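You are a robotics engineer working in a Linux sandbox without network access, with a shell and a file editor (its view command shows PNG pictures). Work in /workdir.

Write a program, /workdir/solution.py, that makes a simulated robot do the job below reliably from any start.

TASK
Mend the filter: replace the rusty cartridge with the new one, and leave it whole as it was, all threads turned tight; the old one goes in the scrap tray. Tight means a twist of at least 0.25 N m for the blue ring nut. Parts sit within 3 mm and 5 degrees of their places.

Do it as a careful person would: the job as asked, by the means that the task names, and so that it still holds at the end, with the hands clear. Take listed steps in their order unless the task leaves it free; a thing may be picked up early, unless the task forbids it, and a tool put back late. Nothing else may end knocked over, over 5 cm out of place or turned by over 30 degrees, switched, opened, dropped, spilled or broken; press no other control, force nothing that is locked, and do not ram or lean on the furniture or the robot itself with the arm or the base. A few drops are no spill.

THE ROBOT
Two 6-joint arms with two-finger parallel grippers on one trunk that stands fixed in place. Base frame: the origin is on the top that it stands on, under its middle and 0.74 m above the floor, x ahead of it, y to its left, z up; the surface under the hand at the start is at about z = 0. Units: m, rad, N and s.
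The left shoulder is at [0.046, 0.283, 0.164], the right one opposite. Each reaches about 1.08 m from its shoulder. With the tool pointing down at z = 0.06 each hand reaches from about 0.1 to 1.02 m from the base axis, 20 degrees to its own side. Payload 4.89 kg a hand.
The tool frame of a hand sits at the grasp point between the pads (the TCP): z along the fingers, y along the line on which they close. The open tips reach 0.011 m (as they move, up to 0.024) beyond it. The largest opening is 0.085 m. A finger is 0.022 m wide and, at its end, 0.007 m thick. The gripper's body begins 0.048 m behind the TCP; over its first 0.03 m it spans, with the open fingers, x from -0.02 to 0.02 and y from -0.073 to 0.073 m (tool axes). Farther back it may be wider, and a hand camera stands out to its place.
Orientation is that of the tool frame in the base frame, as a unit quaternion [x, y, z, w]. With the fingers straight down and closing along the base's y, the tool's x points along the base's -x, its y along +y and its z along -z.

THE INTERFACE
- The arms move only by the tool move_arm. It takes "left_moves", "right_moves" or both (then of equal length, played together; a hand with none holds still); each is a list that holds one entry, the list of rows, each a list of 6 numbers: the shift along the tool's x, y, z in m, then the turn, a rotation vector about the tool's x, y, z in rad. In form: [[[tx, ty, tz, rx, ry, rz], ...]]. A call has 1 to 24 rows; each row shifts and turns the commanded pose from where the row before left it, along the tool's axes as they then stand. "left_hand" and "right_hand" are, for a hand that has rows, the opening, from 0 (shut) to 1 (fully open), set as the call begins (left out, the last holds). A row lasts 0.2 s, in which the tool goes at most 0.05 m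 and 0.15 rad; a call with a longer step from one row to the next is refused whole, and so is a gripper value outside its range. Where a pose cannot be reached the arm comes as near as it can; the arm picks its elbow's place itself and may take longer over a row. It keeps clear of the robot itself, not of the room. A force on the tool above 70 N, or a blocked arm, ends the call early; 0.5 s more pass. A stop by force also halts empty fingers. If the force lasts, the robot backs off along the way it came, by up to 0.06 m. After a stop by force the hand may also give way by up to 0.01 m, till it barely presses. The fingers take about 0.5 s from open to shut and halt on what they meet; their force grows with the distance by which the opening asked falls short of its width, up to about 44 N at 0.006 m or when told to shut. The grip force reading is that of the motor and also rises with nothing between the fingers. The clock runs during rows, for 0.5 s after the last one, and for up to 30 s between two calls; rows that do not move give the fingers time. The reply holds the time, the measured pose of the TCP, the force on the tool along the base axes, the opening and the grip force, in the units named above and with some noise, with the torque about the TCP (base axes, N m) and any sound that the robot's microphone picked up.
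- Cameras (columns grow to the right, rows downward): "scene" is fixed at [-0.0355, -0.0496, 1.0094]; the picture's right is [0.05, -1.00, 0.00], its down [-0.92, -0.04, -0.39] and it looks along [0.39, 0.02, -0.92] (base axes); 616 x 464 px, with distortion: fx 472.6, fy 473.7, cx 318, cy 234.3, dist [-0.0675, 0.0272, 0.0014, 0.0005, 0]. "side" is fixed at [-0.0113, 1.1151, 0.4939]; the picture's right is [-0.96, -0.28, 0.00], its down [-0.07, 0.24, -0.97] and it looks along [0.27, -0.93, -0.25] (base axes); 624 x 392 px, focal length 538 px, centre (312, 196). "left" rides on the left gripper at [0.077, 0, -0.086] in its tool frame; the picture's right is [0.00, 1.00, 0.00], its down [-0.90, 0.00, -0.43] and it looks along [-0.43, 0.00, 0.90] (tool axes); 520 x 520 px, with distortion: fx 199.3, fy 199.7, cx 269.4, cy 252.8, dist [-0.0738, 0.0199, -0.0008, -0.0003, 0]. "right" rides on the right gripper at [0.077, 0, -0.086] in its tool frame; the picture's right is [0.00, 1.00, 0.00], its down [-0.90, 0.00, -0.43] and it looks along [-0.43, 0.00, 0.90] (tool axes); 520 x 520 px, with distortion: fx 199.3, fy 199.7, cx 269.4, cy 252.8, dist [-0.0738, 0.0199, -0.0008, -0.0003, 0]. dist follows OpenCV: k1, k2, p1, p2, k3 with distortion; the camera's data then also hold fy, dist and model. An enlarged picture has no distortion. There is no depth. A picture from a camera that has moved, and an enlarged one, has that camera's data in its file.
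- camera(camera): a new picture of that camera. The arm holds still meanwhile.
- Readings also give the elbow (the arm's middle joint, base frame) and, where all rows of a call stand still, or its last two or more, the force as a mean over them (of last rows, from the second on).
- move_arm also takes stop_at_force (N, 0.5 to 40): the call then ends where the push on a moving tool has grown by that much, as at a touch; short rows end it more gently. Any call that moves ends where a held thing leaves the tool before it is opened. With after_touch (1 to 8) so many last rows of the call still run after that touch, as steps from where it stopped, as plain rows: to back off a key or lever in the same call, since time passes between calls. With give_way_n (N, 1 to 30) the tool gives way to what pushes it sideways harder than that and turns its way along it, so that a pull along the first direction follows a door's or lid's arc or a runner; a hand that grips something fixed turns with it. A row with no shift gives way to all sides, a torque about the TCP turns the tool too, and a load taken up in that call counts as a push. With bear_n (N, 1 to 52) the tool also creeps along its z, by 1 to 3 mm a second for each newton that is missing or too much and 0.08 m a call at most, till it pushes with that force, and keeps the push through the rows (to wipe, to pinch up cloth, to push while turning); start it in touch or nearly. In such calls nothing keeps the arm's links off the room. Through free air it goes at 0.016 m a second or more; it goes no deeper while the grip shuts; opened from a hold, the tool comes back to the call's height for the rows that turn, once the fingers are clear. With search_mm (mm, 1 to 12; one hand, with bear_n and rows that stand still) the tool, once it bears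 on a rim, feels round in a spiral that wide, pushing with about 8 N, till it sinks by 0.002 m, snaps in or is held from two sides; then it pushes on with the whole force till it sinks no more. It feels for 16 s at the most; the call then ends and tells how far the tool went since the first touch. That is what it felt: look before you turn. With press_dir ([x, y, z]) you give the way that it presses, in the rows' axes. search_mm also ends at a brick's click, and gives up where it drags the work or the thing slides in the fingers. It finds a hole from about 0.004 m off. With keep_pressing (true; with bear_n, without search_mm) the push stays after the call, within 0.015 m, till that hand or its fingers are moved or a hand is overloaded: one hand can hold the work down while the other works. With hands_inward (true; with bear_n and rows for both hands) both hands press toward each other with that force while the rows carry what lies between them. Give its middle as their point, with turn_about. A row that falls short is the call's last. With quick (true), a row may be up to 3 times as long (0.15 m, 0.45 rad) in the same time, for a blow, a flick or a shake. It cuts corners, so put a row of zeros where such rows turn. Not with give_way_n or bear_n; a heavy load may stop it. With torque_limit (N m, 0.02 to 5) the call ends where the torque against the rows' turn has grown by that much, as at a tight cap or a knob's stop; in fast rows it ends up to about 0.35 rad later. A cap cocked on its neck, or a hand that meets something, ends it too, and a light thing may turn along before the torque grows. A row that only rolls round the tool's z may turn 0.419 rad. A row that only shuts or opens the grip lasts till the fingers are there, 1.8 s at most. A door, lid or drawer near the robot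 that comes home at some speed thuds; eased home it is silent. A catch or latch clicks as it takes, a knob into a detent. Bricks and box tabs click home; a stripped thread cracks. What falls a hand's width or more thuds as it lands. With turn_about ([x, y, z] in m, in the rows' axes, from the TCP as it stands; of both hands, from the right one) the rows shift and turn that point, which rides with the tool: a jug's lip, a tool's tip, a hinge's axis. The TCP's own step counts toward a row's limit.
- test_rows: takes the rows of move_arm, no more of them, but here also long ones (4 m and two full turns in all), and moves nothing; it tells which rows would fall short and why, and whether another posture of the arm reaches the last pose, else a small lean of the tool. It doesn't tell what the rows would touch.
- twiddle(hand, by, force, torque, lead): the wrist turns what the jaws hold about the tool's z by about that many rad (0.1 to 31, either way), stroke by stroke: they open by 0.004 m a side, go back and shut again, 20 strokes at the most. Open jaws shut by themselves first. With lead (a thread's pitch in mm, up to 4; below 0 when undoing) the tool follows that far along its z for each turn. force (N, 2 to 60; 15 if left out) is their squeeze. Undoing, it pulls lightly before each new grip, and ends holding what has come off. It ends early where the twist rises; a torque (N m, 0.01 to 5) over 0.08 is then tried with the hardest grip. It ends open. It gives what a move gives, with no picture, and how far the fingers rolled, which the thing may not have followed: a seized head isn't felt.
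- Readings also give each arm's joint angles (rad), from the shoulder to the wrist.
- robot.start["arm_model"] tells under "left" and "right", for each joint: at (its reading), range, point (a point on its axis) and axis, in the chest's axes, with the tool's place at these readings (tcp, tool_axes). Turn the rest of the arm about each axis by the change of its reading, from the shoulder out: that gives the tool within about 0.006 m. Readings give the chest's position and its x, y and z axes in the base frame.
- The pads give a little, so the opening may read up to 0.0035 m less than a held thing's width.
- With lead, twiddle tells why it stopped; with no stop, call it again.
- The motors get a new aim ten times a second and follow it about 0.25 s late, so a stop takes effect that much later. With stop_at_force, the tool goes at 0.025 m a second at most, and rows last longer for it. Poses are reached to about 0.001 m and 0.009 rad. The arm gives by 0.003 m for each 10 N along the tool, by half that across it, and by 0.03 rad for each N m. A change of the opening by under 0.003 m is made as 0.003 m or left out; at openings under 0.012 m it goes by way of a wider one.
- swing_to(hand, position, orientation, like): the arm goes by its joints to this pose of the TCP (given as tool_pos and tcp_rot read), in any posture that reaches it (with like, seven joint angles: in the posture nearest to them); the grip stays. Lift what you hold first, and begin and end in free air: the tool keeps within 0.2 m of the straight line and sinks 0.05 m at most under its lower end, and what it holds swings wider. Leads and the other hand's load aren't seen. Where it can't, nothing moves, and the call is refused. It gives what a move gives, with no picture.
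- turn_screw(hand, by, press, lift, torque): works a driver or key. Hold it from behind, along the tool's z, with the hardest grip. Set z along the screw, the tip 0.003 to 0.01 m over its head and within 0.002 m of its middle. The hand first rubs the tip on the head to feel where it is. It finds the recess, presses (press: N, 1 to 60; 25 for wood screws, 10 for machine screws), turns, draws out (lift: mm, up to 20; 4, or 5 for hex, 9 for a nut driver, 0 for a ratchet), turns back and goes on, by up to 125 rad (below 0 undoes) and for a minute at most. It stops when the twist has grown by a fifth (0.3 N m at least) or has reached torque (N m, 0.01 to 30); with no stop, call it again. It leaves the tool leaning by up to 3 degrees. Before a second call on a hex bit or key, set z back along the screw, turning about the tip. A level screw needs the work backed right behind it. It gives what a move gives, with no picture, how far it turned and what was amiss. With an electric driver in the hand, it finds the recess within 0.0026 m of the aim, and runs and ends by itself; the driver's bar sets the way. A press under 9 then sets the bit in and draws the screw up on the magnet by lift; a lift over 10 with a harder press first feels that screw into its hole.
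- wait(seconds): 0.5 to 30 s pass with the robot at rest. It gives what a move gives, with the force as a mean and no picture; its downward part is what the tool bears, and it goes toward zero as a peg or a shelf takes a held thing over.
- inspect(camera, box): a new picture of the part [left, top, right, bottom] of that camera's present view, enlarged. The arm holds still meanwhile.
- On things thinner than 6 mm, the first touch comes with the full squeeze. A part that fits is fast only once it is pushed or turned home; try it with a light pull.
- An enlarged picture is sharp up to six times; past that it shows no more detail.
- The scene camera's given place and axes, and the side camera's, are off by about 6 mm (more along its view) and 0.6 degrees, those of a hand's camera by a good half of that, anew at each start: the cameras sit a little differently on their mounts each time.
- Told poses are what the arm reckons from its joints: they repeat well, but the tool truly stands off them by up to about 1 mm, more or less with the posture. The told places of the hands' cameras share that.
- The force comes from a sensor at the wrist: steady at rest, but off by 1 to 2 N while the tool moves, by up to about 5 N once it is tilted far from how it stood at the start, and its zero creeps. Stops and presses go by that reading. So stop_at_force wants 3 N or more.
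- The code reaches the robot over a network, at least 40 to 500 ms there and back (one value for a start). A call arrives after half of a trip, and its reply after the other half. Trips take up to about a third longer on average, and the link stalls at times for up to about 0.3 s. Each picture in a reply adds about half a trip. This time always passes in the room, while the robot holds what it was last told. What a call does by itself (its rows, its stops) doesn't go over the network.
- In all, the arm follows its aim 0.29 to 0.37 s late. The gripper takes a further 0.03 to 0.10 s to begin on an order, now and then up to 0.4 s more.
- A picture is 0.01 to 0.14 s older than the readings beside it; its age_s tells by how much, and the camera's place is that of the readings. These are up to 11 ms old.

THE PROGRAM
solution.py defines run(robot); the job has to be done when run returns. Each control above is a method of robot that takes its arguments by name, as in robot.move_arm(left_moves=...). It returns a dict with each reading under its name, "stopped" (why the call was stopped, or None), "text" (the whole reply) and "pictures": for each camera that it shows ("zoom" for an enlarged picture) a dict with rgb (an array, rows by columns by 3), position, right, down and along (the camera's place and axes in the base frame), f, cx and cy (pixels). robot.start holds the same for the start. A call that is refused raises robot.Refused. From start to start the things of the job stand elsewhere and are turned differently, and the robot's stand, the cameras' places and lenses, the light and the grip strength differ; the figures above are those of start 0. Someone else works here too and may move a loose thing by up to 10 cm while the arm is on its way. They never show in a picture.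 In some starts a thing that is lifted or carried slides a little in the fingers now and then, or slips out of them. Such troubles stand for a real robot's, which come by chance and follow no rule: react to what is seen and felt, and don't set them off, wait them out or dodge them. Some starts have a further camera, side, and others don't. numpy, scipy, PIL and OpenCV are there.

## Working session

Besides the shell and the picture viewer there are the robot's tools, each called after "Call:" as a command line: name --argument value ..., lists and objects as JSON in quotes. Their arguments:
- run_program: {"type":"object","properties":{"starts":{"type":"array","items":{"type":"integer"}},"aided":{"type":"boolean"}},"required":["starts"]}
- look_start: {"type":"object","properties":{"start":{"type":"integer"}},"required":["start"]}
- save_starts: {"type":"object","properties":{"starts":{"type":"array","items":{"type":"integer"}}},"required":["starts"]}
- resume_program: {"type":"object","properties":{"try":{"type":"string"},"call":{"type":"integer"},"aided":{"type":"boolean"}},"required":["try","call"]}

Start 0 reads:
time: 0.0
left_tool_pos: [0.5509, 0.2341, 0.3634]
left_tcp_rot: [0.0, 1.0, 0.0, 0.0]
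left_force: [0.4, -0.2, 0.0]
left_wrist_torque: [0.04, 0.05, 0.0]
left_gripper_width: 0.0853
left_grasp_force: 0.1
left_joint angles: [0.103, 0.037, 0.0, 1.492, 1.529, 1.571, 0.103]
left_elbow: [0.0751, 0.411, 0.589]
right_tool_pos: [0.4948, -0.2652, 0.3804]
right_tcp_rot: [0.001, 1.0, 0.0, 0.0]
right_force: [-0.1, 0.0, 0.2]
right_wrist_torque: [0.0, 0.0, 0.0]
right_gripper_width: 0.0853
right_grasp_force: 0.0
right_joint angles: [0.047, -0.115, 0.0, 1.593, 1.478, 1.571, 0.049]
right_elbow: [0.0111, -0.415, 0.586]
chest position: [0.0, 0.0, 0.1641]
chest axes: [[1.0, 0.0, 0.0], [0.0, 1.0, 0.0], [0.0, 0.0, 1.0]]
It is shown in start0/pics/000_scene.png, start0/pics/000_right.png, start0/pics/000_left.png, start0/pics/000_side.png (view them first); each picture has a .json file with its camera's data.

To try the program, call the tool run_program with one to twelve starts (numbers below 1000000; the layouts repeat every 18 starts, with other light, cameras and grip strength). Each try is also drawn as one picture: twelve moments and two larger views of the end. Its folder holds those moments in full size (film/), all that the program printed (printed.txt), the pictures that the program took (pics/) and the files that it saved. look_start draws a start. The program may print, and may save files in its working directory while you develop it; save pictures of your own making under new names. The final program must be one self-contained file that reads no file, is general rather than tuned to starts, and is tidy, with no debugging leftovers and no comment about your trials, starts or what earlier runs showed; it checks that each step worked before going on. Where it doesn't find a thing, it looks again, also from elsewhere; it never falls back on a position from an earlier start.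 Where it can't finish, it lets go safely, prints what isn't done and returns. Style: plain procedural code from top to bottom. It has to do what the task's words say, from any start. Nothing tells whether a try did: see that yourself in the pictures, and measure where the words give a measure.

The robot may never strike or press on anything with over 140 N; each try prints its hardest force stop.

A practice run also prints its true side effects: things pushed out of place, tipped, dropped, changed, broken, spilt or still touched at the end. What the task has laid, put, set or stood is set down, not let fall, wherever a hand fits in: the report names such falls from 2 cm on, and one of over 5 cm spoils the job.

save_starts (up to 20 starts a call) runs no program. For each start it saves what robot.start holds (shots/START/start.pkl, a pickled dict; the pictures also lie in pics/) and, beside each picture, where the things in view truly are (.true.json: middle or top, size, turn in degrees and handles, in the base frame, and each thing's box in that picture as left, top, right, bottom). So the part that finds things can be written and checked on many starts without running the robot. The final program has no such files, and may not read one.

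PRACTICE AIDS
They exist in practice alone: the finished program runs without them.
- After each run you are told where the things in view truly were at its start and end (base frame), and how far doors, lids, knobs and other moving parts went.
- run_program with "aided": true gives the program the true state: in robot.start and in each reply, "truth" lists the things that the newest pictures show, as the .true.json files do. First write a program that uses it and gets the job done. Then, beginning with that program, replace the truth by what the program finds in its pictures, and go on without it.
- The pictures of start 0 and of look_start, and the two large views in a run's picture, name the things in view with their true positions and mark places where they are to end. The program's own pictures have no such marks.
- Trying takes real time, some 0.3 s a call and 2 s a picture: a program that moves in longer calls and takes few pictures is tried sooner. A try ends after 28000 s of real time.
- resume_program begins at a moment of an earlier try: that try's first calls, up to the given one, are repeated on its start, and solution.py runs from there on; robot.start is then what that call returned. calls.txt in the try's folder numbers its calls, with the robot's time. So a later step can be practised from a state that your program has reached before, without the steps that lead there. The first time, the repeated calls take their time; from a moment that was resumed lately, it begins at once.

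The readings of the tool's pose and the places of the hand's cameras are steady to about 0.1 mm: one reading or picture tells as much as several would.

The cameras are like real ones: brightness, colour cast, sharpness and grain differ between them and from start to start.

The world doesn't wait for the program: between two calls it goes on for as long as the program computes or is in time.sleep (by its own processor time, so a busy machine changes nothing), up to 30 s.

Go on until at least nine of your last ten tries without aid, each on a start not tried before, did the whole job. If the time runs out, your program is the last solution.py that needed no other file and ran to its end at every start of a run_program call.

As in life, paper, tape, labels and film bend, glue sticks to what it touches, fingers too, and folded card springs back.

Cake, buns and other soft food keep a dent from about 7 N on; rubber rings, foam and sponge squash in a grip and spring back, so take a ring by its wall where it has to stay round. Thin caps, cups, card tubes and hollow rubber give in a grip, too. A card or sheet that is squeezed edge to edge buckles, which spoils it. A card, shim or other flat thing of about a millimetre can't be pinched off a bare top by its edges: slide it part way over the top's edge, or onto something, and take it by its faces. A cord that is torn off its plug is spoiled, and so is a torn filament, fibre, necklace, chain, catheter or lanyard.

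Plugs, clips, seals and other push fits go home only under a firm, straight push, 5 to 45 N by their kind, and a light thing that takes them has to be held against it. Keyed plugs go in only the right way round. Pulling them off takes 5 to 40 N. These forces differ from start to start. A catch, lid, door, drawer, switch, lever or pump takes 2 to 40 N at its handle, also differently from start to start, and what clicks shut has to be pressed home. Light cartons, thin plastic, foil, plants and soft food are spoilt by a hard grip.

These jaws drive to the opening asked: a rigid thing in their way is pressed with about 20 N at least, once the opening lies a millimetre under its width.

```bash
cd /workdir; ls -laR . | head -50; cat start0/pics/*.json; nproc; free -g; python3 -c "import cv2, numpy, scipy; print(cv2.__version__, numpy.__version__, scipy.__version__)"
```

```text
.:
total 16
drwxr-xr-x  4 agent agent 4096 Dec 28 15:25 .
drwxr-xr-x 22 root  root  4096 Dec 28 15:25 ..
drwxr-xr-x  2 agent agent 4096 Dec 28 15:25 pics
drwxr-xr-x  3 agent agent 4096 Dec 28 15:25 start0

./pics:
total 8
drwxr-xr-x 2 agent agent 4096 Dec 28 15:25 .
drwxr-xr-x 4 agent agent 4096 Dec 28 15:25 ..

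./start0:
total 12
drwxr-xr-x 3 agent agent 4096 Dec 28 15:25 .
drwxr-xr-x 4 agent agent 4096 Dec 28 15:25 ..
drwxr-xr-x 2 agent agent 4096 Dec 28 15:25 pics

./start0/pics:
total 1424
drwxr-xr-x 2 agent agent   4096 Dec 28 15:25 .
drwxr-xr-x 3 agent agent   4096 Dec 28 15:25 ..
-rw-r--r-- 1 agent agent    274 Jan  1  1970 000_left.json
-rw-r--r-- 1 agent agent 315662 Jan  1  1970 000_left.png
-rw-r--r-- 1 agent agent    278 Jan  1  1970 000_right.json
-rw-r--r-- 1 agent agent 421561 Jan  1  1970 000_right.png
-rw-r--r-- 1 agent agent    275 Jan  1  1970 000_scene.json
-rw-r--r-- 1 agent agent 333475 Jan  1  1970 000_scene.png
-rw-r--r-- 1 agent agent    199 Jan  1  1970 000_side.json
-rw-r--r-- 1 agent agent 356179 Jan  1  1970 000_side.png
{"position": [0.4744, 0.2332, 0.4491], "right": [0.0018, 1.0, -0.001], "down": [0.902, -0.0013, 0.4317], "along": [0.4317, -0.0017, -0.902], "f": 199.3, "cx": 269.4, "cy": 252.8, "fy": 199.7, "dist": [-0.0738, 0.0199, -0.0008, -0.0003, 0], "model": "radial", "age_s": 0.034}{"position": [0.4175, -0.2648, 0.4663], "right": [0.0034, 1.0, -0.0002], "down": [0.9027, -0.0029, 0.4303], "along": [0.4303, -0.0017, -0.9027], "f": 199.3, "cx": 269.4, "cy": 252.8, "fy": 199.7, "dist": [-0.0738, 0.0199, -0.0008, -0.0003, 0], "model": "radial", "age_s": 0.046}{"position": [-0.0355, -0.0496, 1.0094], "right": [0.047, -0.9989, 0.0], "down": [-0.9217, -0.0434, -0.3856], "along": [0.3852, 0.0181, -0.9227], "f": 472.6, "cx": 318.0, "cy": 234.3, "fy": 473.7, "dist": [-0.0675, 0.0272, 0.0014, 0.0005, 0], "model": "radial", "age_s": 0.1}{"position": [-0.0113, 1.1151, 0.4939], "right": [-0.9593, -0.2823, 0.0], "down": [-0.0709, 0.2408, -0.968], "along": [0.2733, -0.9286, -0.2511], "f": 538.5, "cx": 312.0, "cy": 196.0, "age_s": 0.128}2
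               total        used        free      shared  buff/cache   available
Mem:               3           0           3           0           0           3
Swap:              0           0           0
4.12.0 2.3.5 1.16.1
```

View /workdir/start0/pics/000_scene.png

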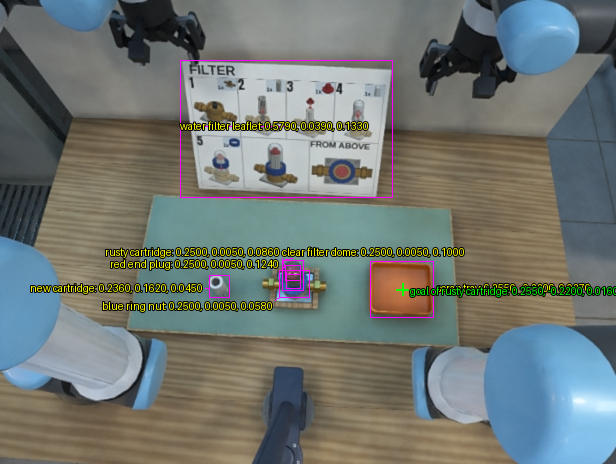

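View /workdir/start0/pics/000_right.png

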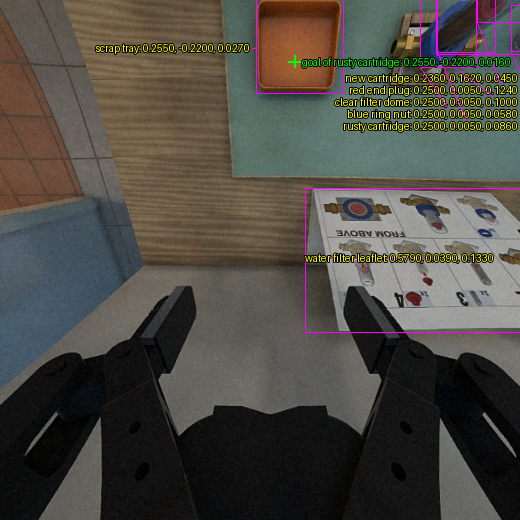

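View /workdir/start0/pics/000_left.png

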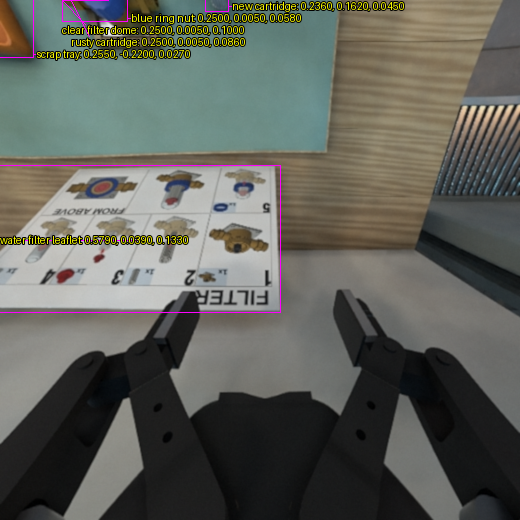

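View /workdir/start0/pics/000_side.png

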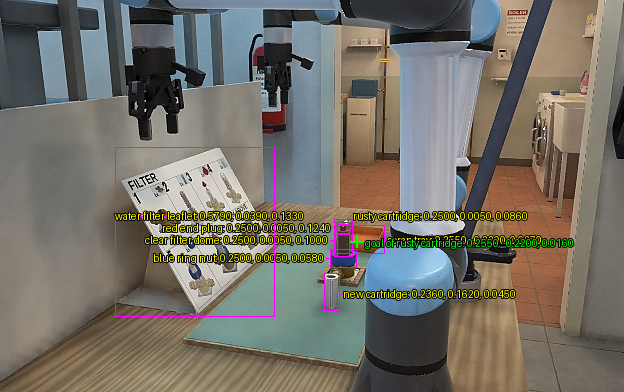

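Call:
save_starts --starts '[0,1,2,3,4,5,6,7,8,9,10,11,12,13,14,15,16,17]'

```text
shots/0: start.pkl, pics/000_scene.true.json, pics/000_right.true.json, pics/000_left.true.json, pics/000_side.true.json
shots/1: start.pkl, pics/000_scene.true.json, pics/000_right.true.json, pics/000_left.true.json, pics/000_side.true.json
shots/2: start.pkl, pics/000_scene.true.json, pics/000_right.true.json, pics/000_left.true.json, pics/000_side.true.json
shots/3: start.pkl, pics/000_scene.true.json, pics/000_right.true.json, pics/000_left.true.json, pics/000_side.true.json
shots/4: start.pkl, pics/000_scene.true.json, pics/000_right.true.json, pics/000_left.true.json, pics/000_side.true.json
shots/5: start.pkl, pics/000_scene.true.json, pics/000_right.true.json, pics/000_left.true.json, pics/000_side.true.json
shots/6: start.pkl, pics/000_scene.true.json, pics/000_right.true.json, pics/000_left.true.json, pics/000_side.true.json
shots/7: start.pkl, pics/000_scene.true.json, pics/000_right.true.json, pics/000_left.true.json, pics/000_side.true.json
shots/8: start.pkl, pics/000_scene.true.json, pics/000_right.true.json, pics/000_left.true.json, pics/000_side.true.json
shots/9: start.pkl, pics/000_scene.true.json, pics/000_right.true.json, pics/000_left.true.json, pics/000_side.true.json
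shots/10: start.pkl, pics/000_scene.true.json, pics/000_right.true.json, pics/000_left.true.json, pics/000_side.true.json
shots/11: start.pkl, pics/000_scene.true.json, pics/000_right.true.json, pics/000_left.true.json, pics/000_side.true.json
shots/12: start.pkl, pics/000_scene.true.json, pics/000_right.true.json, pics/000_left.true.json, pics/000_side.true.json
shots/13: start.pkl, pics/000_scene.true.json, pics/000_right.true.json, pics/000_left.true.json, pics/000_side.true.json
shots/14: start.pkl, pics/000_scene.true.json, pics/000_right.true.json, pics/000_left.true.json, pics/000_side.true.json
shots/15: start.pkl, pics/000_scene.true.json, pics/000_right.true.json, pics/000_left.true.json, pics/000_side.true.json
shots/16: start.pkl, pics/000_scene.true.json, pics/000_right.true.json, pics/000_left.true.json, pics/000_side.true.json
shots/17: start.pkl, pics/000_scene.true.json, pics/000_right.true.json, pics/000_left.true.json, pics/000_side.true.json
```

```bash
cd /workdir; ls shots/0 shots/0/pics; cat shots/0/pics/000_scene.true.json; echo; python3 -c "
import pickle
d=pickle.load(open('shots/0/start.pkl','rb'))
for k,v in d.items():
    if k=='pictures':
        for c,p in v.items(): print(c,{a:(b if a!='rgb' else b.shape) for a,b in p.items()})
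    else: print(k,':',v)
"
```

```text
shots/0:
pics
start.pkl

shots/0/pics:
000_left.json
000_left.png
000_left.true.json
000_right.json
000_right.png
000_right.true.json
000_scene.json
000_scene.png
000_scene.true.json
000_side.json
000_side.png
000_side.true.json
{"time_s": 0.0, "things": [{"name": "new cartridge", "centre": [0.236, 0.162, 0.045], "size": [0.028, 0.028, 0.066], "yaw": 150.0, "tilt": 0, "foot_top_z": [0.012, 0.078], "box": [209, 275, 229, 297]}, {"name": "red end plug", "centre": [0.25, 0.005, 0.124], "size": [0.028, 0.028, 0.024], "yaw": -90.0, "tilt": 0, "foot_top_z": [0.112, 0.136], "box": [285, 265, 300, 280]}, {"name": "clear filter dome", "centre": [0.25, 0.005, 0.1], "size": [0.049, 0.049, 0.091], "yaw": -90.0, "tilt": 0, "foot_top_z": [0.054, 0.145], "box": [282, 260, 303, 290]}, {"name": "blue ring nut", "centre": [0.25, 0.005, 0.058], "size": [0.059, 0.059, 0.021], "yaw": -90.0, "tilt": 0, "foot_top_z": [0.048, 0.069], "box": [279, 270, 309, 297]}, {"name": "rusty cartridge", "centre": [0.25, 0.005, 0.086], "size": [0.028, 0.028, 0.066], "yaw": -90.0, "tilt": 0, "foot_top_z": [0.053, 0.119], "box": [286, 274, 300, 288]}, {"name": "scrap tray", "top": [0.255, -0.22, 0.016], "size": [0.12, 0.1], "yaw": -90.0}, {"name": "water filter leaflet", "centre": [0.579, 0.039, 0.133], "size": [0.42, 0.193, 0.265], "yaw": -90.0, "tilt": 0, "foot_top_z": [0.0, 0.265], "box": [180, 60, 392, 197]}, {"name": "scrap tray", "centre": [0.255, -0.22, 0.027], "size": [0.13, 0.11, 0.03], "yaw": -90.0, "tilt": 0, "foot_top_z": [0.012, 0.042], "box": [370, 261, 433, 317]}]}
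stopped : None
text : time: 0.0
left_tool_pos: [0.5509, 0.2341, 0.3634]
left_tcp_rot: [0.0, 1.0, 0.0, 0.0]
left_force: [0.4, -0.2, 0.0]
left_wrist_torque: [0.04, 0.05, 0.0]
left_gripper_width: 0.0853
left_grasp_force: 0.1
left_joint angles: [0.103, 0.037, 0.0, 1.492, 1.529, 1.571, 0.103]
left_elbow: [0.0751, 0.411, 0.589]
right_tool_pos: [0.4948, -0.2652, 0.3804]
right_tcp_rot: [0.001, 1.0, 0.0, 0.0]
right_force: [-0.1, 0.0, 0.2]
right_wrist_torque: [0.0, 0.0, 0.0]
right_gripper_width: 0.0853
right_grasp_force: 0.0
right_joint angles: [0.047, -0.115, 0.0, 1.593, 1.478, 1.571, 0.049]
right_elbow: [0.0111, -0.415, 0.586]
chest position: [0.0, 0.0, 0.1641]
chest axes: [[1.0, 0.0, 0.0], [0.0, 1.0, 0.0], [0.0, 0.0, 1.0]]
time : 0.0
left_tool_pos : [0.5509, 0.2341, 0.3634]
left_tcp_rot : [0.0, 1.0, 0.0, 0.0]
left_force : [0.4, -0.2, 0.0]
left_wrist_torque : [0.04, 0.05, 0.0]
left_gripper_width : 0.0853
left_grasp_force : 0.1
left_joint angles : [0.103, 0.037, 0.0, 1.492, 1.529, 1.571, 0.103]
left_elbow : [0.0751, 0.411, 0.589]
right_tool_pos : [0.4948, -0.2652, 0.3804]
right_tcp_rot : [0.001, 1.0, 0.0, 0.0]
right_force : [-0.1, 0.0, 0.2]
right_wrist_torque : [0.0, 0.0, 0.0]
right_gripper_width : 0.0853
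right_grasp_force : 0.0
right_joint angles : [0.047, -0.115, 0.0, 1.593, 1.478, 1.571, 0.049]
right_elbow : [0.0111, -0.415, 0.586]
chest position : [0.0, 0.0, 0.1641]
chest axes : [[1.0, 0.0, 0.0], [0.0, 1.0, 0.0], [0.0, 0.0, 1.0]]
scene {'position': array([-0.0355, -0.0496,  1.0094]), 'right': array([ 0.047 , -0.9989,  0.    ]), 'down': array([-0.9217, -0.0434, -0.3856]), 'along': array([ 0.3852,  0.0181, -0.9227]), 'f': 472.6, 'cx': 318.0, 'cy': 234.3, 'fy': 473.7, 'dist': array([-0.0675,  0.0272,  0.0014,  0.0005,  0.    ]), 'model': 'radial', 'age_s': 0.1, 'rgb': (464, 616, 3)}
right {'position': array([ 0.4175, -0.2648,  0.4663]), 'right': array([ 3.4e-03,  1.0e+00, -2.0e-04]), 'down': array([ 0.9027, -0.0029,  0.4303]), 'along': array([ 0.4303, -0.0017, -0.9027]), 'f': 199.3, 'cx': 269.4, 'cy': 252.8, 'fy': 199.7, 'dist': array([-0.0738,  0.0199, -0.0008, -0.0003,  0.    ]), 'model': 'radial', 'age_s': 0.046, 'rgb': (520, 520, 3)}
left {'position': array([0.4744, 0.2332, 0.4491]), 'right': array([ 0.0018,  1.    , -0.001 ]), 'down': array([ 0.902 , -0.0013,  0.4317]), 'along': array([ 0.4317, -0.0017, -0.902 ]), 'f': 199.3, 'cx': 269.4, 'cy': 252.8, 'fy': 199.7, 'dist': array([-0.0738,  0.0199, -0.0008, -0.0003,  0.    ]), 'model': 'radial', 'age_s': 0.034, 'rgb': (520, 520, 3)}
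side {'position': array([-0.0113,  1.1151,  0.4939]), 'right': array([-0.9593, -0.2823,  0.    ]), 'down': array([-0.0709,  0.2408, -0.968 ]), 'along': array([ 0.2733, -0.9286, -0.2511]), 'f': 538.5, 'cx': 312.0, 'cy': 196.0, 'age_s': 0.128, 'rgb': (392, 624, 3)}
arm_model : {'left': {'at': [0.10367, 0.03648, 0.00017, 1.49191, 1.52908, 1.57027, 0.10367], 'range': [[-2.96706, 2.96706], [-1.65806, 1.95477], [0.0, 0.0], [0.03491, 2.86234], [-1.15192, 4.76475], [-2.96706, 2.96706], [-3.05433, 3.05433]], 'point': [[0.06, 0.42, 0.0], [0.0457, 0.2827, 0.0], [0.0457, 0.2827, 0.0], [0.0747, 0.4114, 0.4248], [0.4643, 0.3709, 0.4414], [0.4511, 0.2446, 0.4414], [0.5507, 0.2342, 0.3414]], 'axis': [[0.0, 0.0, -1.0], [0.1034, 0.9946, 0.0], [0.0, 0.0, 0.0], [0.1034, 0.9946, 0.0], [-0.1034, -0.9946, 0.0], [0.9946, -0.1034, 0.0007], [-0.0006, 0.0006, 1.0]], 'slides': [False, False, False, False, False, False, False], 'tcp': [0.5508, 0.2341, 0.1994], 'tool_axes': [[-1.0, -0.0001, -0.0006], [-0.0001, 1.0, -0.0006], [0.0006, -0.0006, -1.0]]}, 'right': {'at': [0.04747, -0.11449, 0.0, 1.59261, 1.4776, 1.57045, 0.04852], 'range': [[-2.96706, 2.96706], [-1.65806, 1.95477], [0.0, 0.0], [0.03491, 2.86234], [-1.15192, 4.76475], [-2.96706, 2.96706], [-3.05433, 3.05433]], 'point': [[0.06, -0.42, 0.0], [0.0535, -0.2822, 0.0], [0.0535, -0.2822, 0.0], [0.0112, -0.4153, 0.4223], [0.401, -0.3968, 0.4585], [0.395, -0.2699, 0.4585], [0.4948, -0.2652, 0.3585]], 'axis': [[0.0, 0.0, 1.0], [-0.0474, 0.9989, 0.0], [0.0, 0.0, 0.0], [-0.0474, 0.9989, 0.0], [0.0474, -0.9989, 0.0], [-0.9989, -0.0474, 0.0006], [-0.0006, 0.0003, -1.0]], 'slides': [False, False, False, False, False, False, False], 'tcp': [0.4948, -0.2651, 0.2164], 'tool_axes': [[-1.0, 0.001, 0.0006], [0.001, 1.0, 0.0003], [-0.0006, 0.0003, -1.0]]}}
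```

```bash
cd /workdir; python3 -c "
import json,glob,os,pickle
for s in range(18):
    d=pickle.load(open(f'shots/{s}/start.pkl','rb'))
    t=json.load(open(f'shots/{s}/pics/000_scene.true.json'))
    print('---',s,list(d['pictures']),d['left_tool_pos'],d['right_tool_pos'],d['chest position'], d['pictures']['scene']['position'],d['pictures']['scene']['f'],d['pictures']['left']['f'],d['pictures']['left']['rgb'].shape)
    for x in t['things']:
        if 'centre' in x: print('  ',x['name'],x['centre'],x['size'],x['yaw'],x['tilt'],x['foot_top_z'])
"
python3 -c "
import cv2,numpy as np
ims=[cv2.imread(f'/workdir/shots/{s}/pics/000_scene.png') for s in range(18)]
print([i.shape for i in ims])
ims=[cv2.resize(i,(616,464)) for i in ims]
cv2.imwrite('/workdir/m1.png',np.vstack([np.hstack(ims[i*3:i*3+3]) for i in range(3)]))
cv2.imwrite('/workdir/m2.png',np.vstack([np.hstack(ims[9+i*3:9+i*3+3]) for i in range(3)]))
"
```

```text
--- 0 ['scene', 'right', 'left', 'side'] [0.5509, 0.2341, 0.3634] [0.4948, -0.2652, 0.3804] [0.0, 0.0, 0.1641] [-0.0355 -0.0496  1.0094] 472.6 199.3 (520, 520, 3)
   new cartridge [0.236, 0.162, 0.045] [0.028, 0.028, 0.066] 150.0 0 [0.012, 0.078]
   red end plug [0.25, 0.005, 0.124] [0.028, 0.028, 0.024] -90.0 0 [0.112, 0.136]
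   clear filter dome [0.25, 0.005, 0.1] [0.049, 0.049, 0.091] -90.0 0 [0.054, 0.145]
   blue ring nut [0.25, 0.005, 0.058] [0.059, 0.059, 0.021] -90.0 0 [0.048, 0.069]
   rusty cartridge [0.25, 0.005, 0.086] [0.028, 0.028, 0.066] -90.0 0 [0.053, 0.119]
   water filter leaflet [0.579, 0.039, 0.133] [0.42, 0.193, 0.265] -90.0 0 [0.0, 0.265]
   scrap tray [0.255, -0.22, 0.027] [0.13, 0.11, 0.03] -90.0 0 [0.012, 0.042]
--- 1 ['scene', 'right', 'left', 'side'] [0.5329, 0.1757, 0.3301] [0.5341, -0.1732, 0.3276] [-0.0, 0.0001, 0.164] [-0.0141 -0.051   0.9899] 472.5 199.3 (520, 520, 3)
   new cartridge [0.222, 0.195, 0.045] [0.028, 0.028, 0.066] -8.0 0 [0.012, 0.078]
   red end plug [0.3, 0.005, 0.124] [0.028, 0.028, 0.024] -90.0 0 [0.112, 0.136]
   clear filter dome [0.3, 0.005, 0.1] [0.049, 0.049, 0.091] -90.0 0 [0.054, 0.145]
   blue ring nut [0.3, 0.005, 0.058] [0.059, 0.059, 0.021] -90.0 0 [0.048, 0.069]
   rusty cartridge [0.3, 0.005, 0.086] [0.028, 0.028, 0.066] -90.0 0 [0.053, 0.119]
   water filter leaflet [0.632, 0.016, 0.133] [0.42, 0.193, 0.265] -90.0 0 [0.0, 0.265]
   scrap tray [0.305, -0.22, 0.027] [0.13, 0.11, 0.03] -90.0 0 [0.012, 0.042]
   water filter work board [0.35, 0.005, 0.011] [0.7, 0.32, 0.021] -90.0 0 [0.0, 0.021]
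   brass filter head [0.3, 0.005, 0.042] [0.132, 0.064, 0.06] -90.0 0 [0.012, 0.072]
--- 2 ['scene', 'right', 'left', 'side'] [0.5412, 0.1483, 0.3381] [0.5181, -0.391, 0.3394] [-0.0001, -0.0001, 0.164] [1.8520e-01 1.0000e-04 1.0536e+00] 336.6 199.3 (520, 520, 3)
   new cartridge [0.246, 0.184, 0.045] [0.028, 0.028, 0.066] -30.0 0 [0.012, 0.078]
   red end plug [0.3, -0.045, 0.124] [0.028, 0.028, 0.024] -90.0 0 [0.112, 0.136]
   clear filter dome [0.3, -0.045, 0.1] [0.049, 0.049, 0.091] -90.0 0 [0.054, 0.145]
   blue ring nut [0.3, -0.045, 0.058] [0.059, 0.059, 0.021] -90.0 0 [0.048, 0.069]
   rusty cartridge [0.3, -0.045, 0.086] [0.028, 0.028, 0.066] -90.0 0 [0.053, 0.119]
   water filter leaflet [0.622, -0.045, 0.133] [0.42, 0.193, 0.265] -90.0 0 [0.0, 0.265]
   scrap tray [0.305, -0.27, 0.027] [0.13, 0.11, 0.03] -90.0 0 [0.012, 0.042]
   water filter work board [0.35, -0.045, 0.011] [0.7, 0.32, 0.021] -90.0 0 [0.0, 0.021]
   brass filter head [0.3, -0.045, 0.042] [0.132, 0.064, 0.06] -90.0 0 [0.012, 0.072]
--- 3 ['scene', 'right', 'left', 'side'] [0.4427, 0.3443, 0.3261] [0.4547, -0.137, 0.3888] [0.0, -0.0, 0.164] [-0.0962  0.0589  0.9923] 486.8 199.3 (520, 520, 3)
   new cartridge [0.183, 0.2, 0.045] [0.028, 0.028, 0.066] -50.0 0 [0.012, 0.078]
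   red end plug [0.25, 0.055, 0.124] [0.028, 0.028, 0.024] -90.0 0 [0.112, 0.136]
   clear filter dome [0.25, 0.055, 0.1] [0.049, 0.049, 0.091] -90.0 0 [0.054, 0.145]
   blue ring nut [0.25, 0.055, 0.058] [0.059, 0.059, 0.021] -90.0 0 [0.048, 0.069]
   rusty cartridge [0.25, 0.055, 0.086] [0.028, 0.028, 0.066] -90.0 0 [0.053, 0.119]
   water filter leaflet [0.571, -0.027, 0.133] [0.42, 0.193, 0.265] -90.0 0 [0.0, 0.265]
   scrap tray [0.255, -0.17, 0.027] [0.13, 0.11, 0.03] -90.0 0 [0.012, 0.042]
--- 4 ['scene', 'right', 'left', 'side'] [0.5731, 0.4405, 0.3684] [0.6164, -0.1758, 0.2954] [0.0001, 0.0, 0.1641] [-0.0802  0.0547  1.0451] 456.4 199.3 (520, 520, 3)
   new cartridge [0.205, 0.228, 0.045] [0.028, 0.028, 0.066] 136.0 0 [0.012, 0.078]
   red end plug [0.3, 0.055, 0.124] [0.028, 0.028, 0.024] -90.0 0 [0.112, 0.136]
   clear filter dome [0.3, 0.055, 0.1] [0.049, 0.049, 0.091] -90.0 0 [0.054, 0.145]
   blue ring nut [0.3, 0.055, 0.058] [0.059, 0.059, 0.021] -90.0 0 [0.048, 0.069]
   rusty cartridge [0.3, 0.055, 0.086] [0.028, 0.028, 0.066] -90.0 0 [0.053, 0.119]
   water filter leaflet [0.626, 0.056, 0.133] [0.42, 0.193, 0.265] -91.0 0 [0.0, 0.265]
[(464, 616, 3), (464, 616, 3), (464, 616, 3), (464, 616, 3), (464, 616, 3), (464, 616, 3), (464, 616, 3), (464, 616, 3), (464, 616, 3), (464, 616, 3), (464, 616, 3), (464, 616, 3), (464, 616, 3), (464, 616, 3), (464, 616, 3), (464, 616, 3), (464, 616, 3), (464, 616, 3)]Traceback (most recent call last):
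  File "<string>", line 8, in <module>
    if 'centre' in x: print('  ',x['name'],x['centre'],x['size'],x['yaw'],x['tilt'],x['foot_top_z'])
                                                       ~^^^^^^^^
KeyError: 'size'
```

View /workdir/m1.png

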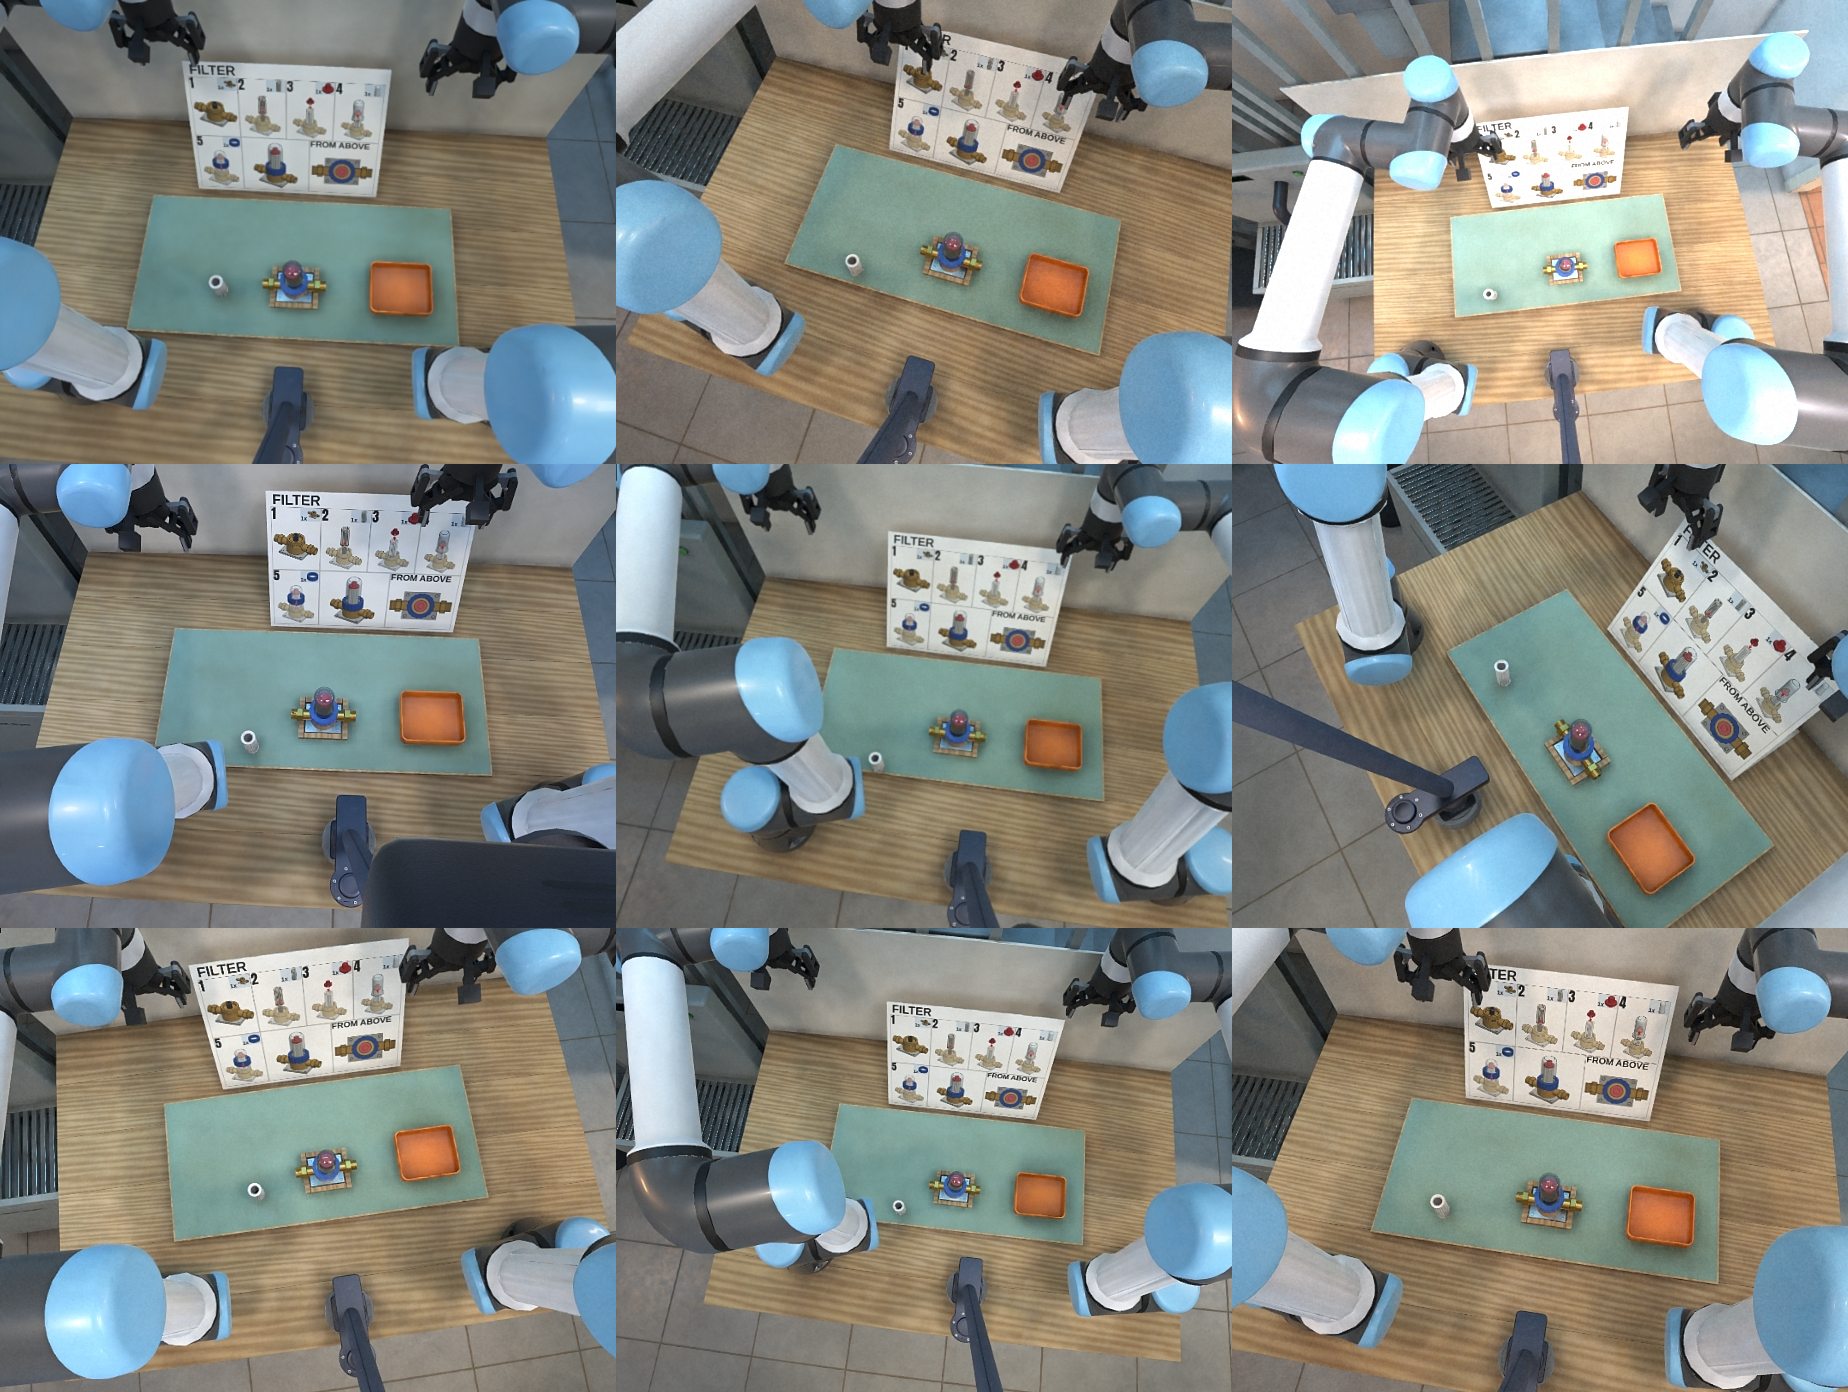

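View /workdir/m2.png

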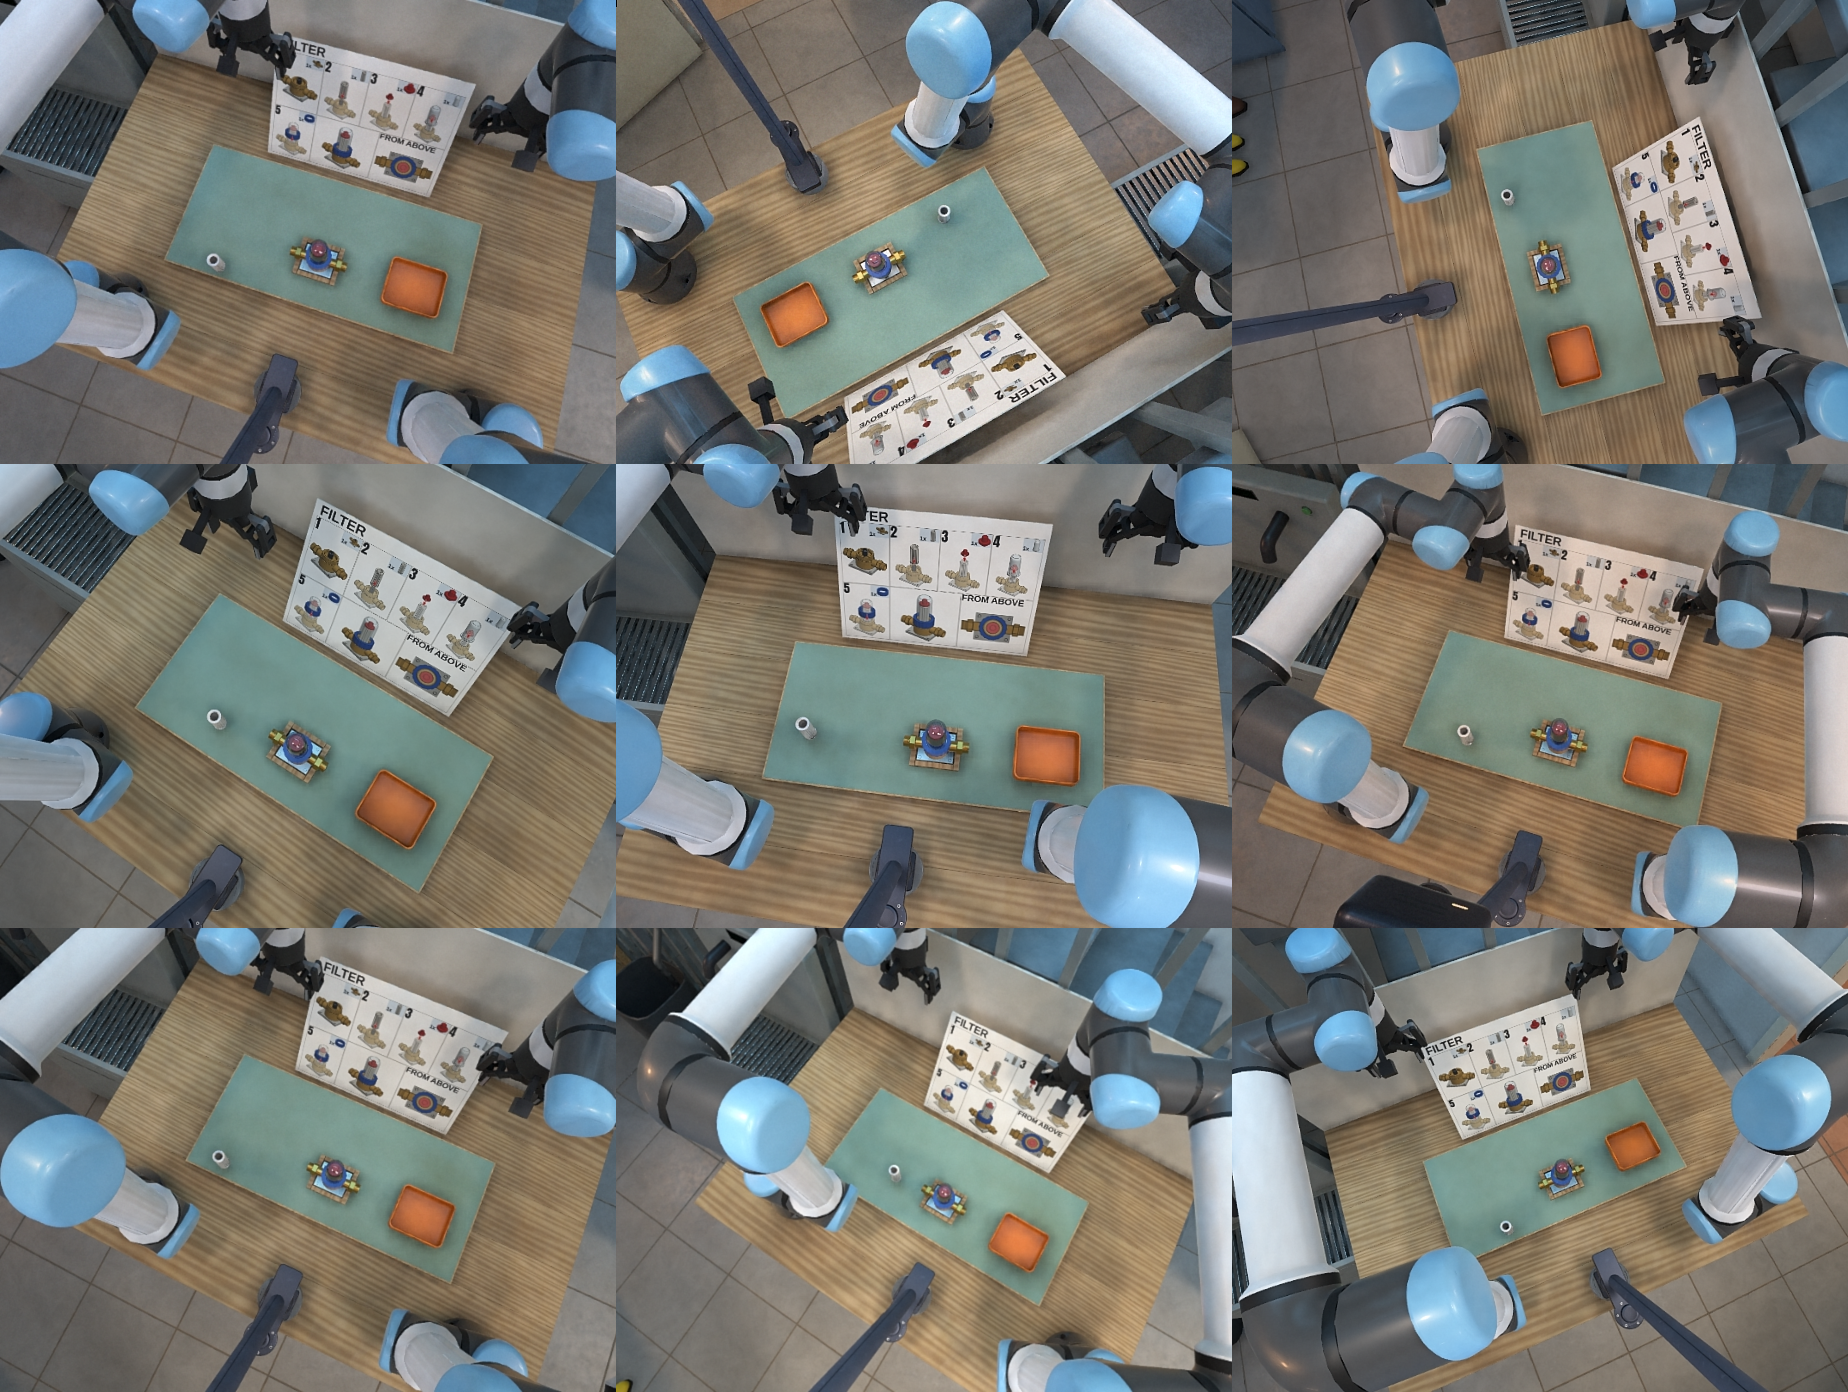

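```bash
cd /workdir; python3 -c "
import json,glob,os,pickle
names=set()
for s in range(18):
    d=pickle.load(open(f'shots/{s}/start.pkl','rb'))
    T={}
    for f in glob.glob(f'shots/{s}/pics/*.true.json'):
        for x in json.load(open(f))['things']:
            if 'centre' in x: T[x['name']]=x; names.add(x['name'])
    g=lambda n:(T[n]['centre'],T[n].get('yaw')) if n in T else None
    print(s,len(d['pictures']),d['left_tool_pos'],d['right_tool_pos'],'F',g('blue ring nut'),'N',g('new cartridge'),'T',g('scrap tray'),'L',g('water filter leaflet'))
print(names)
"; cat shots/4/pics/000_scene.true.json; cat shots/1/pics/000_scene.true.json
```

```text
0 4 [0.5509, 0.2341, 0.3634] [0.4948, -0.2652, 0.3804] F ([0.25, 0.005, 0.058], -90.0) N ([0.236, 0.162, 0.045], 150.0) T ([0.255, -0.22, 0.027], -90.0) L ([0.579, 0.039, 0.133], -90.0)
1 4 [0.5329, 0.1757, 0.3301] [0.5341, -0.1732, 0.3276] F ([0.3, 0.005, 0.058], -90.0) N ([0.222, 0.195, 0.045], -8.0) T ([0.305, -0.22, 0.027], -90.0) L ([0.632, 0.016, 0.133], -90.0)
2 4 [0.5412, 0.1483, 0.3381] [0.5181, -0.391, 0.3394] F ([0.3, -0.045, 0.058], -90.0) N ([0.246, 0.184, 0.045], -30.0) T ([0.305, -0.27, 0.027], -90.0) L ([0.622, -0.045, 0.133], -90.0)
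3 4 [0.4427, 0.3443, 0.3261] [0.4547, -0.137, 0.3888] F ([0.25, 0.055, 0.058], -90.0) N ([0.183, 0.2, 0.045], -50.0) T ([0.255, -0.17, 0.027], -90.0) L ([0.571, -0.027, 0.133], -90.0)
4 4 [0.5731, 0.4405, 0.3684] [0.6164, -0.1758, 0.2954] F ([0.3, 0.055, 0.058], -90.0) N ([0.205, 0.228, 0.045], 136.0) T ([0.305, -0.17, 0.027], -90.0) L ([0.626, 0.056, 0.133], -91.0)
5 4 [0.5482, 0.1197, 0.3203] [0.4862, -0.2793, 0.3733] F ([0.25, -0.045, 0.058], -90.0) N ([0.21, 0.172, 0.045], 16.0) T ([0.255, -0.27, 0.027], -90.0) L ([0.572, -0.045, 0.133], -90.0)
6 4 [0.5831, 0.2716, 0.2992] [0.5197, -0.2114, 0.3509] F ([0.3, 0.005, 0.058], -90.0) N ([0.269, 0.159, 0.045], -136.0) T ([0.305, -0.22, 0.027], -90.0) L ([0.622, 0.005, 0.133], -90.0)
7 4 [0.5658, 0.4471, 0.3878] [0.608, -0.1959, 0.3204] F ([0.25, 0.055, 0.058], -90.0) N ([0.179, 0.19, 0.045], 122.0) T None L ([0.572, 0.055, 0.133], -90.0)
8 4 [0.5207, 0.2087, 0.3435] [0.5419, -0.2568, 0.2929] F ([0.3, 0.005, 0.058], -90.0) N ([0.253, 0.215, 0.045], -162.0) T ([0.305, -0.22, 0.027], -90.0) L ([0.628, 0.023, 0.133], -90.0)
9 4 [0.5263, 0.1948, 0.3649] [0.5002, -0.2534, 0.3797] F ([0.3, 0.005, 0.058], -90.0) N ([0.218, 0.222, 0.045], 131.0) T ([0.305, -0.22, 0.027], -90.0) L ([0.631, 0.007, 0.133], -89.0)
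10 4 [0.6469, 0.4837, 0.3079] [0.5417, -0.1465, 0.3695] F ([0.3, 0.055, 0.058], -90.0) N ([0.263, 0.248, 0.045], -66.0) T ([0.305, -0.17, 0.027], -90.0) L ([0.622, 0.055, 0.133], -90.0)
11 4 [0.6728, 0.3319, 0.2901] [0.5641, -0.2379, 0.3672] F ([0.3, 0.005, 0.058], -90.0) N ([0.245, 0.198, 0.045], 157.0) T ([0.305, -0.22, 0.027], -90.0) L ([0.622, 0.005, 0.133], -90.0)
12 4 [0.505, 0.2426, 0.3301] [0.5806, -0.2662, 0.3462] F ([0.3, 0.005, 0.058], -90.0) N ([0.263, 0.178, 0.045], -99.0) T ([0.305, -0.22, 0.027], -90.0) L ([0.628, -0.012, 0.133], -89.0)
13 4 [0.532, 0.1794, 0.3277] [0.5047, -0.3351, 0.3746] F ([0.25, -0.045, 0.058], -90.0) N ([0.248, 0.223, 0.045], -148.0) T ([0.255, -0.27, 0.027], -90.0) L ([0.581, -0.01, 0.133], -90.0)
14 4 [0.5212, 0.2079, 0.3254] [0.5131, -0.2259, 0.3318] F ([0.3, 0.005, 0.058], -90.0) N ([0.249, 0.212, 0.045], 101.0) T ([0.305, -0.22, 0.027], -90.0) L ([0.628, 0.005, 0.133], -89.0)
15 4 [0.5642, 0.2361, 0.2947] [0.5139, -0.2249, 0.339] F ([0.3, 0.005, 0.058], -90.0) N ([0.226, 0.263, 0.045], -131.0) T ([0.305, -0.22, 0.027], -90.0) L ([0.622, 0.005, 0.133], -90.0)
16 4 [0.5805, 0.3473, 0.3282] [0.4683, -0.0749, 0.3746] F ([0.25, 0.055, 0.058], -90.0) N ([0.242, 0.205, 0.045], 97.0) T ([0.255, -0.17, 0.027], -90.0) L ([0.574, 0.05, 0.133], -90.0)
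17 4 [0.5709, 0.2625, 0.3706] [0.6363, -0.2236, 0.3072] F ([0.3, 0.005, 0.058], -90.0) N ([0.226, 0.193, 0.045], 16.0) T ([0.305, -0.22, 0.027], -90.0) L ([0.624, 0.015, 0.133], -90.0)
{'brass filter head', 'clear filter dome', 'rusty cartridge', 'red end plug', 'blue ring nut', 'water filter work board', 'new cartridge', 'boot dryer key', 'water filter leaflet', 'scrap tray'}
{"time_s": 0.0, "things": [{"name": "new cartridge", "centre": [0.205, 0.228, 0.045], "size": [0.028, 0.028, 0.066], "yaw": 136.0, "tilt": 0, "foot_top_z": [0.012, 0.078], "box": [253, 288, 268, 308]}, {"name": "red end plug", "centre": [0.3, 0.055, 0.124], "size": [0.028, 0.028, 0.024], "yaw": -90.0, "tilt": 0, "foot_top_z": [0.112, 0.136], "box": [336, 250, 349, 263]}, {"name": "clear filter dome", "centre": [0.3, 0.055, 0.1], "size": [0.049, 0.049, 0.091], "yaw": -90.0, "tilt": 0, "foot_top_z": [0.054, 0.145], "box": [333, 245, 352, 273]}, {"name": "blue ring nut", "centre": [0.3, 0.055, 0.058], "size": [0.059, 0.059, 0.021], "yaw": -90.0, "tilt": 0, "foot_top_z": [0.048, 0.069], "box": [329, 255, 355, 280]}, {"name": "rusty cartridge", "centre": [0.3, 0.055, 0.086], "size": [0.028, 0.028, 0.066], "yaw": -90.0, "tilt": 0, "foot_top_z": [0.053, 0.119], "box": [336, 258, 349, 273]}, {"name": "scrap tray", "top": [0.305, -0.17, 0.016], "size": [0.12, 0.1], "yaw": -90.0}, {"name": "water filter leaflet", "centre": [0.626, 0.056, 0.133], "size": [0.42, 0.193, 0.265], "yaw": -91.0, "tilt": 0, "foot_top_z": [0.0, 0.265], "box": [271, 67, 457, 203]}, {"name": "boot dryer key", "centre": [0.636, 0.79, 0.19], "handles": [[0.632, 0.79, 0.19]], "moves": "slides", "axis": [1.0, 0.0, 0.0], "now": -0.0, "shut_open": [0.0, 0.004], "box": [62, 83, 71, 91]}, {"name": "scrap tray", "centre": [0.305, -0.17, 0.027],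 "size": [0.13, 0.11, 0.03], "yaw": -90.0, "tilt": 0, "foot_top_z": [0.012, 0.042], "box": [407, 254, 466, 307]}]}{"time_s": 0.0, "things": [{"name": "new cartridge", "centre": [0.222, 0.195, 0.045], "size": [0.028, 0.028, 0.066], "yaw": -8.0, "tilt": 0, "foot_top_z": [0.012, 0.078], "box": [230, 254, 248, 277]}, {"name": "red end plug", "centre": [0.3, 0.005, 0.124], "size": [0.028, 0.028, 0.024], "yaw": -90.0, "tilt": 0, "foot_top_z": [0.112, 0.136], "box": [330, 237, 344, 251]}, {"name": "clear filter dome", "centre": [0.3, 0.005, 0.1], "size": [0.049, 0.049, 0.091], "yaw": -90.0, "tilt": 0, "foot_top_z": [0.054, 0.145], "box": [326, 232, 347, 261]}, {"name": "blue ring nut", "centre": [0.3, 0.005, 0.058], "size": [0.059, 0.059, 0.021], "yaw": -90.0, "tilt": 0, "foot_top_z": [0.048, 0.069], "box": [321, 240, 350, 270]}, {"name": "rusty cartridge", "centre": [0.3, 0.005, 0.086], "size": [0.028, 0.028, 0.066], "yaw": -90.0, "tilt": 0, "foot_top_z": [0.053, 0.119], "box": [329, 247, 343, 260]}, {"name": "scrap tray", "top": [0.305, -0.22, 0.016], "size": [0.12, 0.1], "yaw": -90.0}, {"name": "water filter leaflet", "centre": [0.632, 0.016, 0.133], "size": [0.42, 0.193, 0.265], "yaw": -90.0, "tilt": 0, "foot_top_z": [0.0, 0.265], "box": [273, 30, 481, 193]}, {"name": "scrap tray", "centre": [0.305, -0.22, 0.027], "size": [0.13, 0.11, 0.03], "yaw": -90.0, "tilt": 0, "foot_top_z": [0.012, 0.042], "box": [402, 253, 473, 319]}, {"name": "water filter work board", "centre": [0.35, 0.005, 0.011], "size": [0.7, 0.32, 0.021], "yaw": -90.0, "tilt": 0, "foot_top_z": [0.0, 0.021], "box": [169, 145, 505, 357]}, {"name": "brass filter head", "centre": [0.3, 0.005, 0.042], "size": [0.132, 0.064, 0.06], "yaw": -90.0, "tilt": 0, "foot_top_z": [0.012, 0.072], "box": [304, 243, 366, 279]}]}
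```

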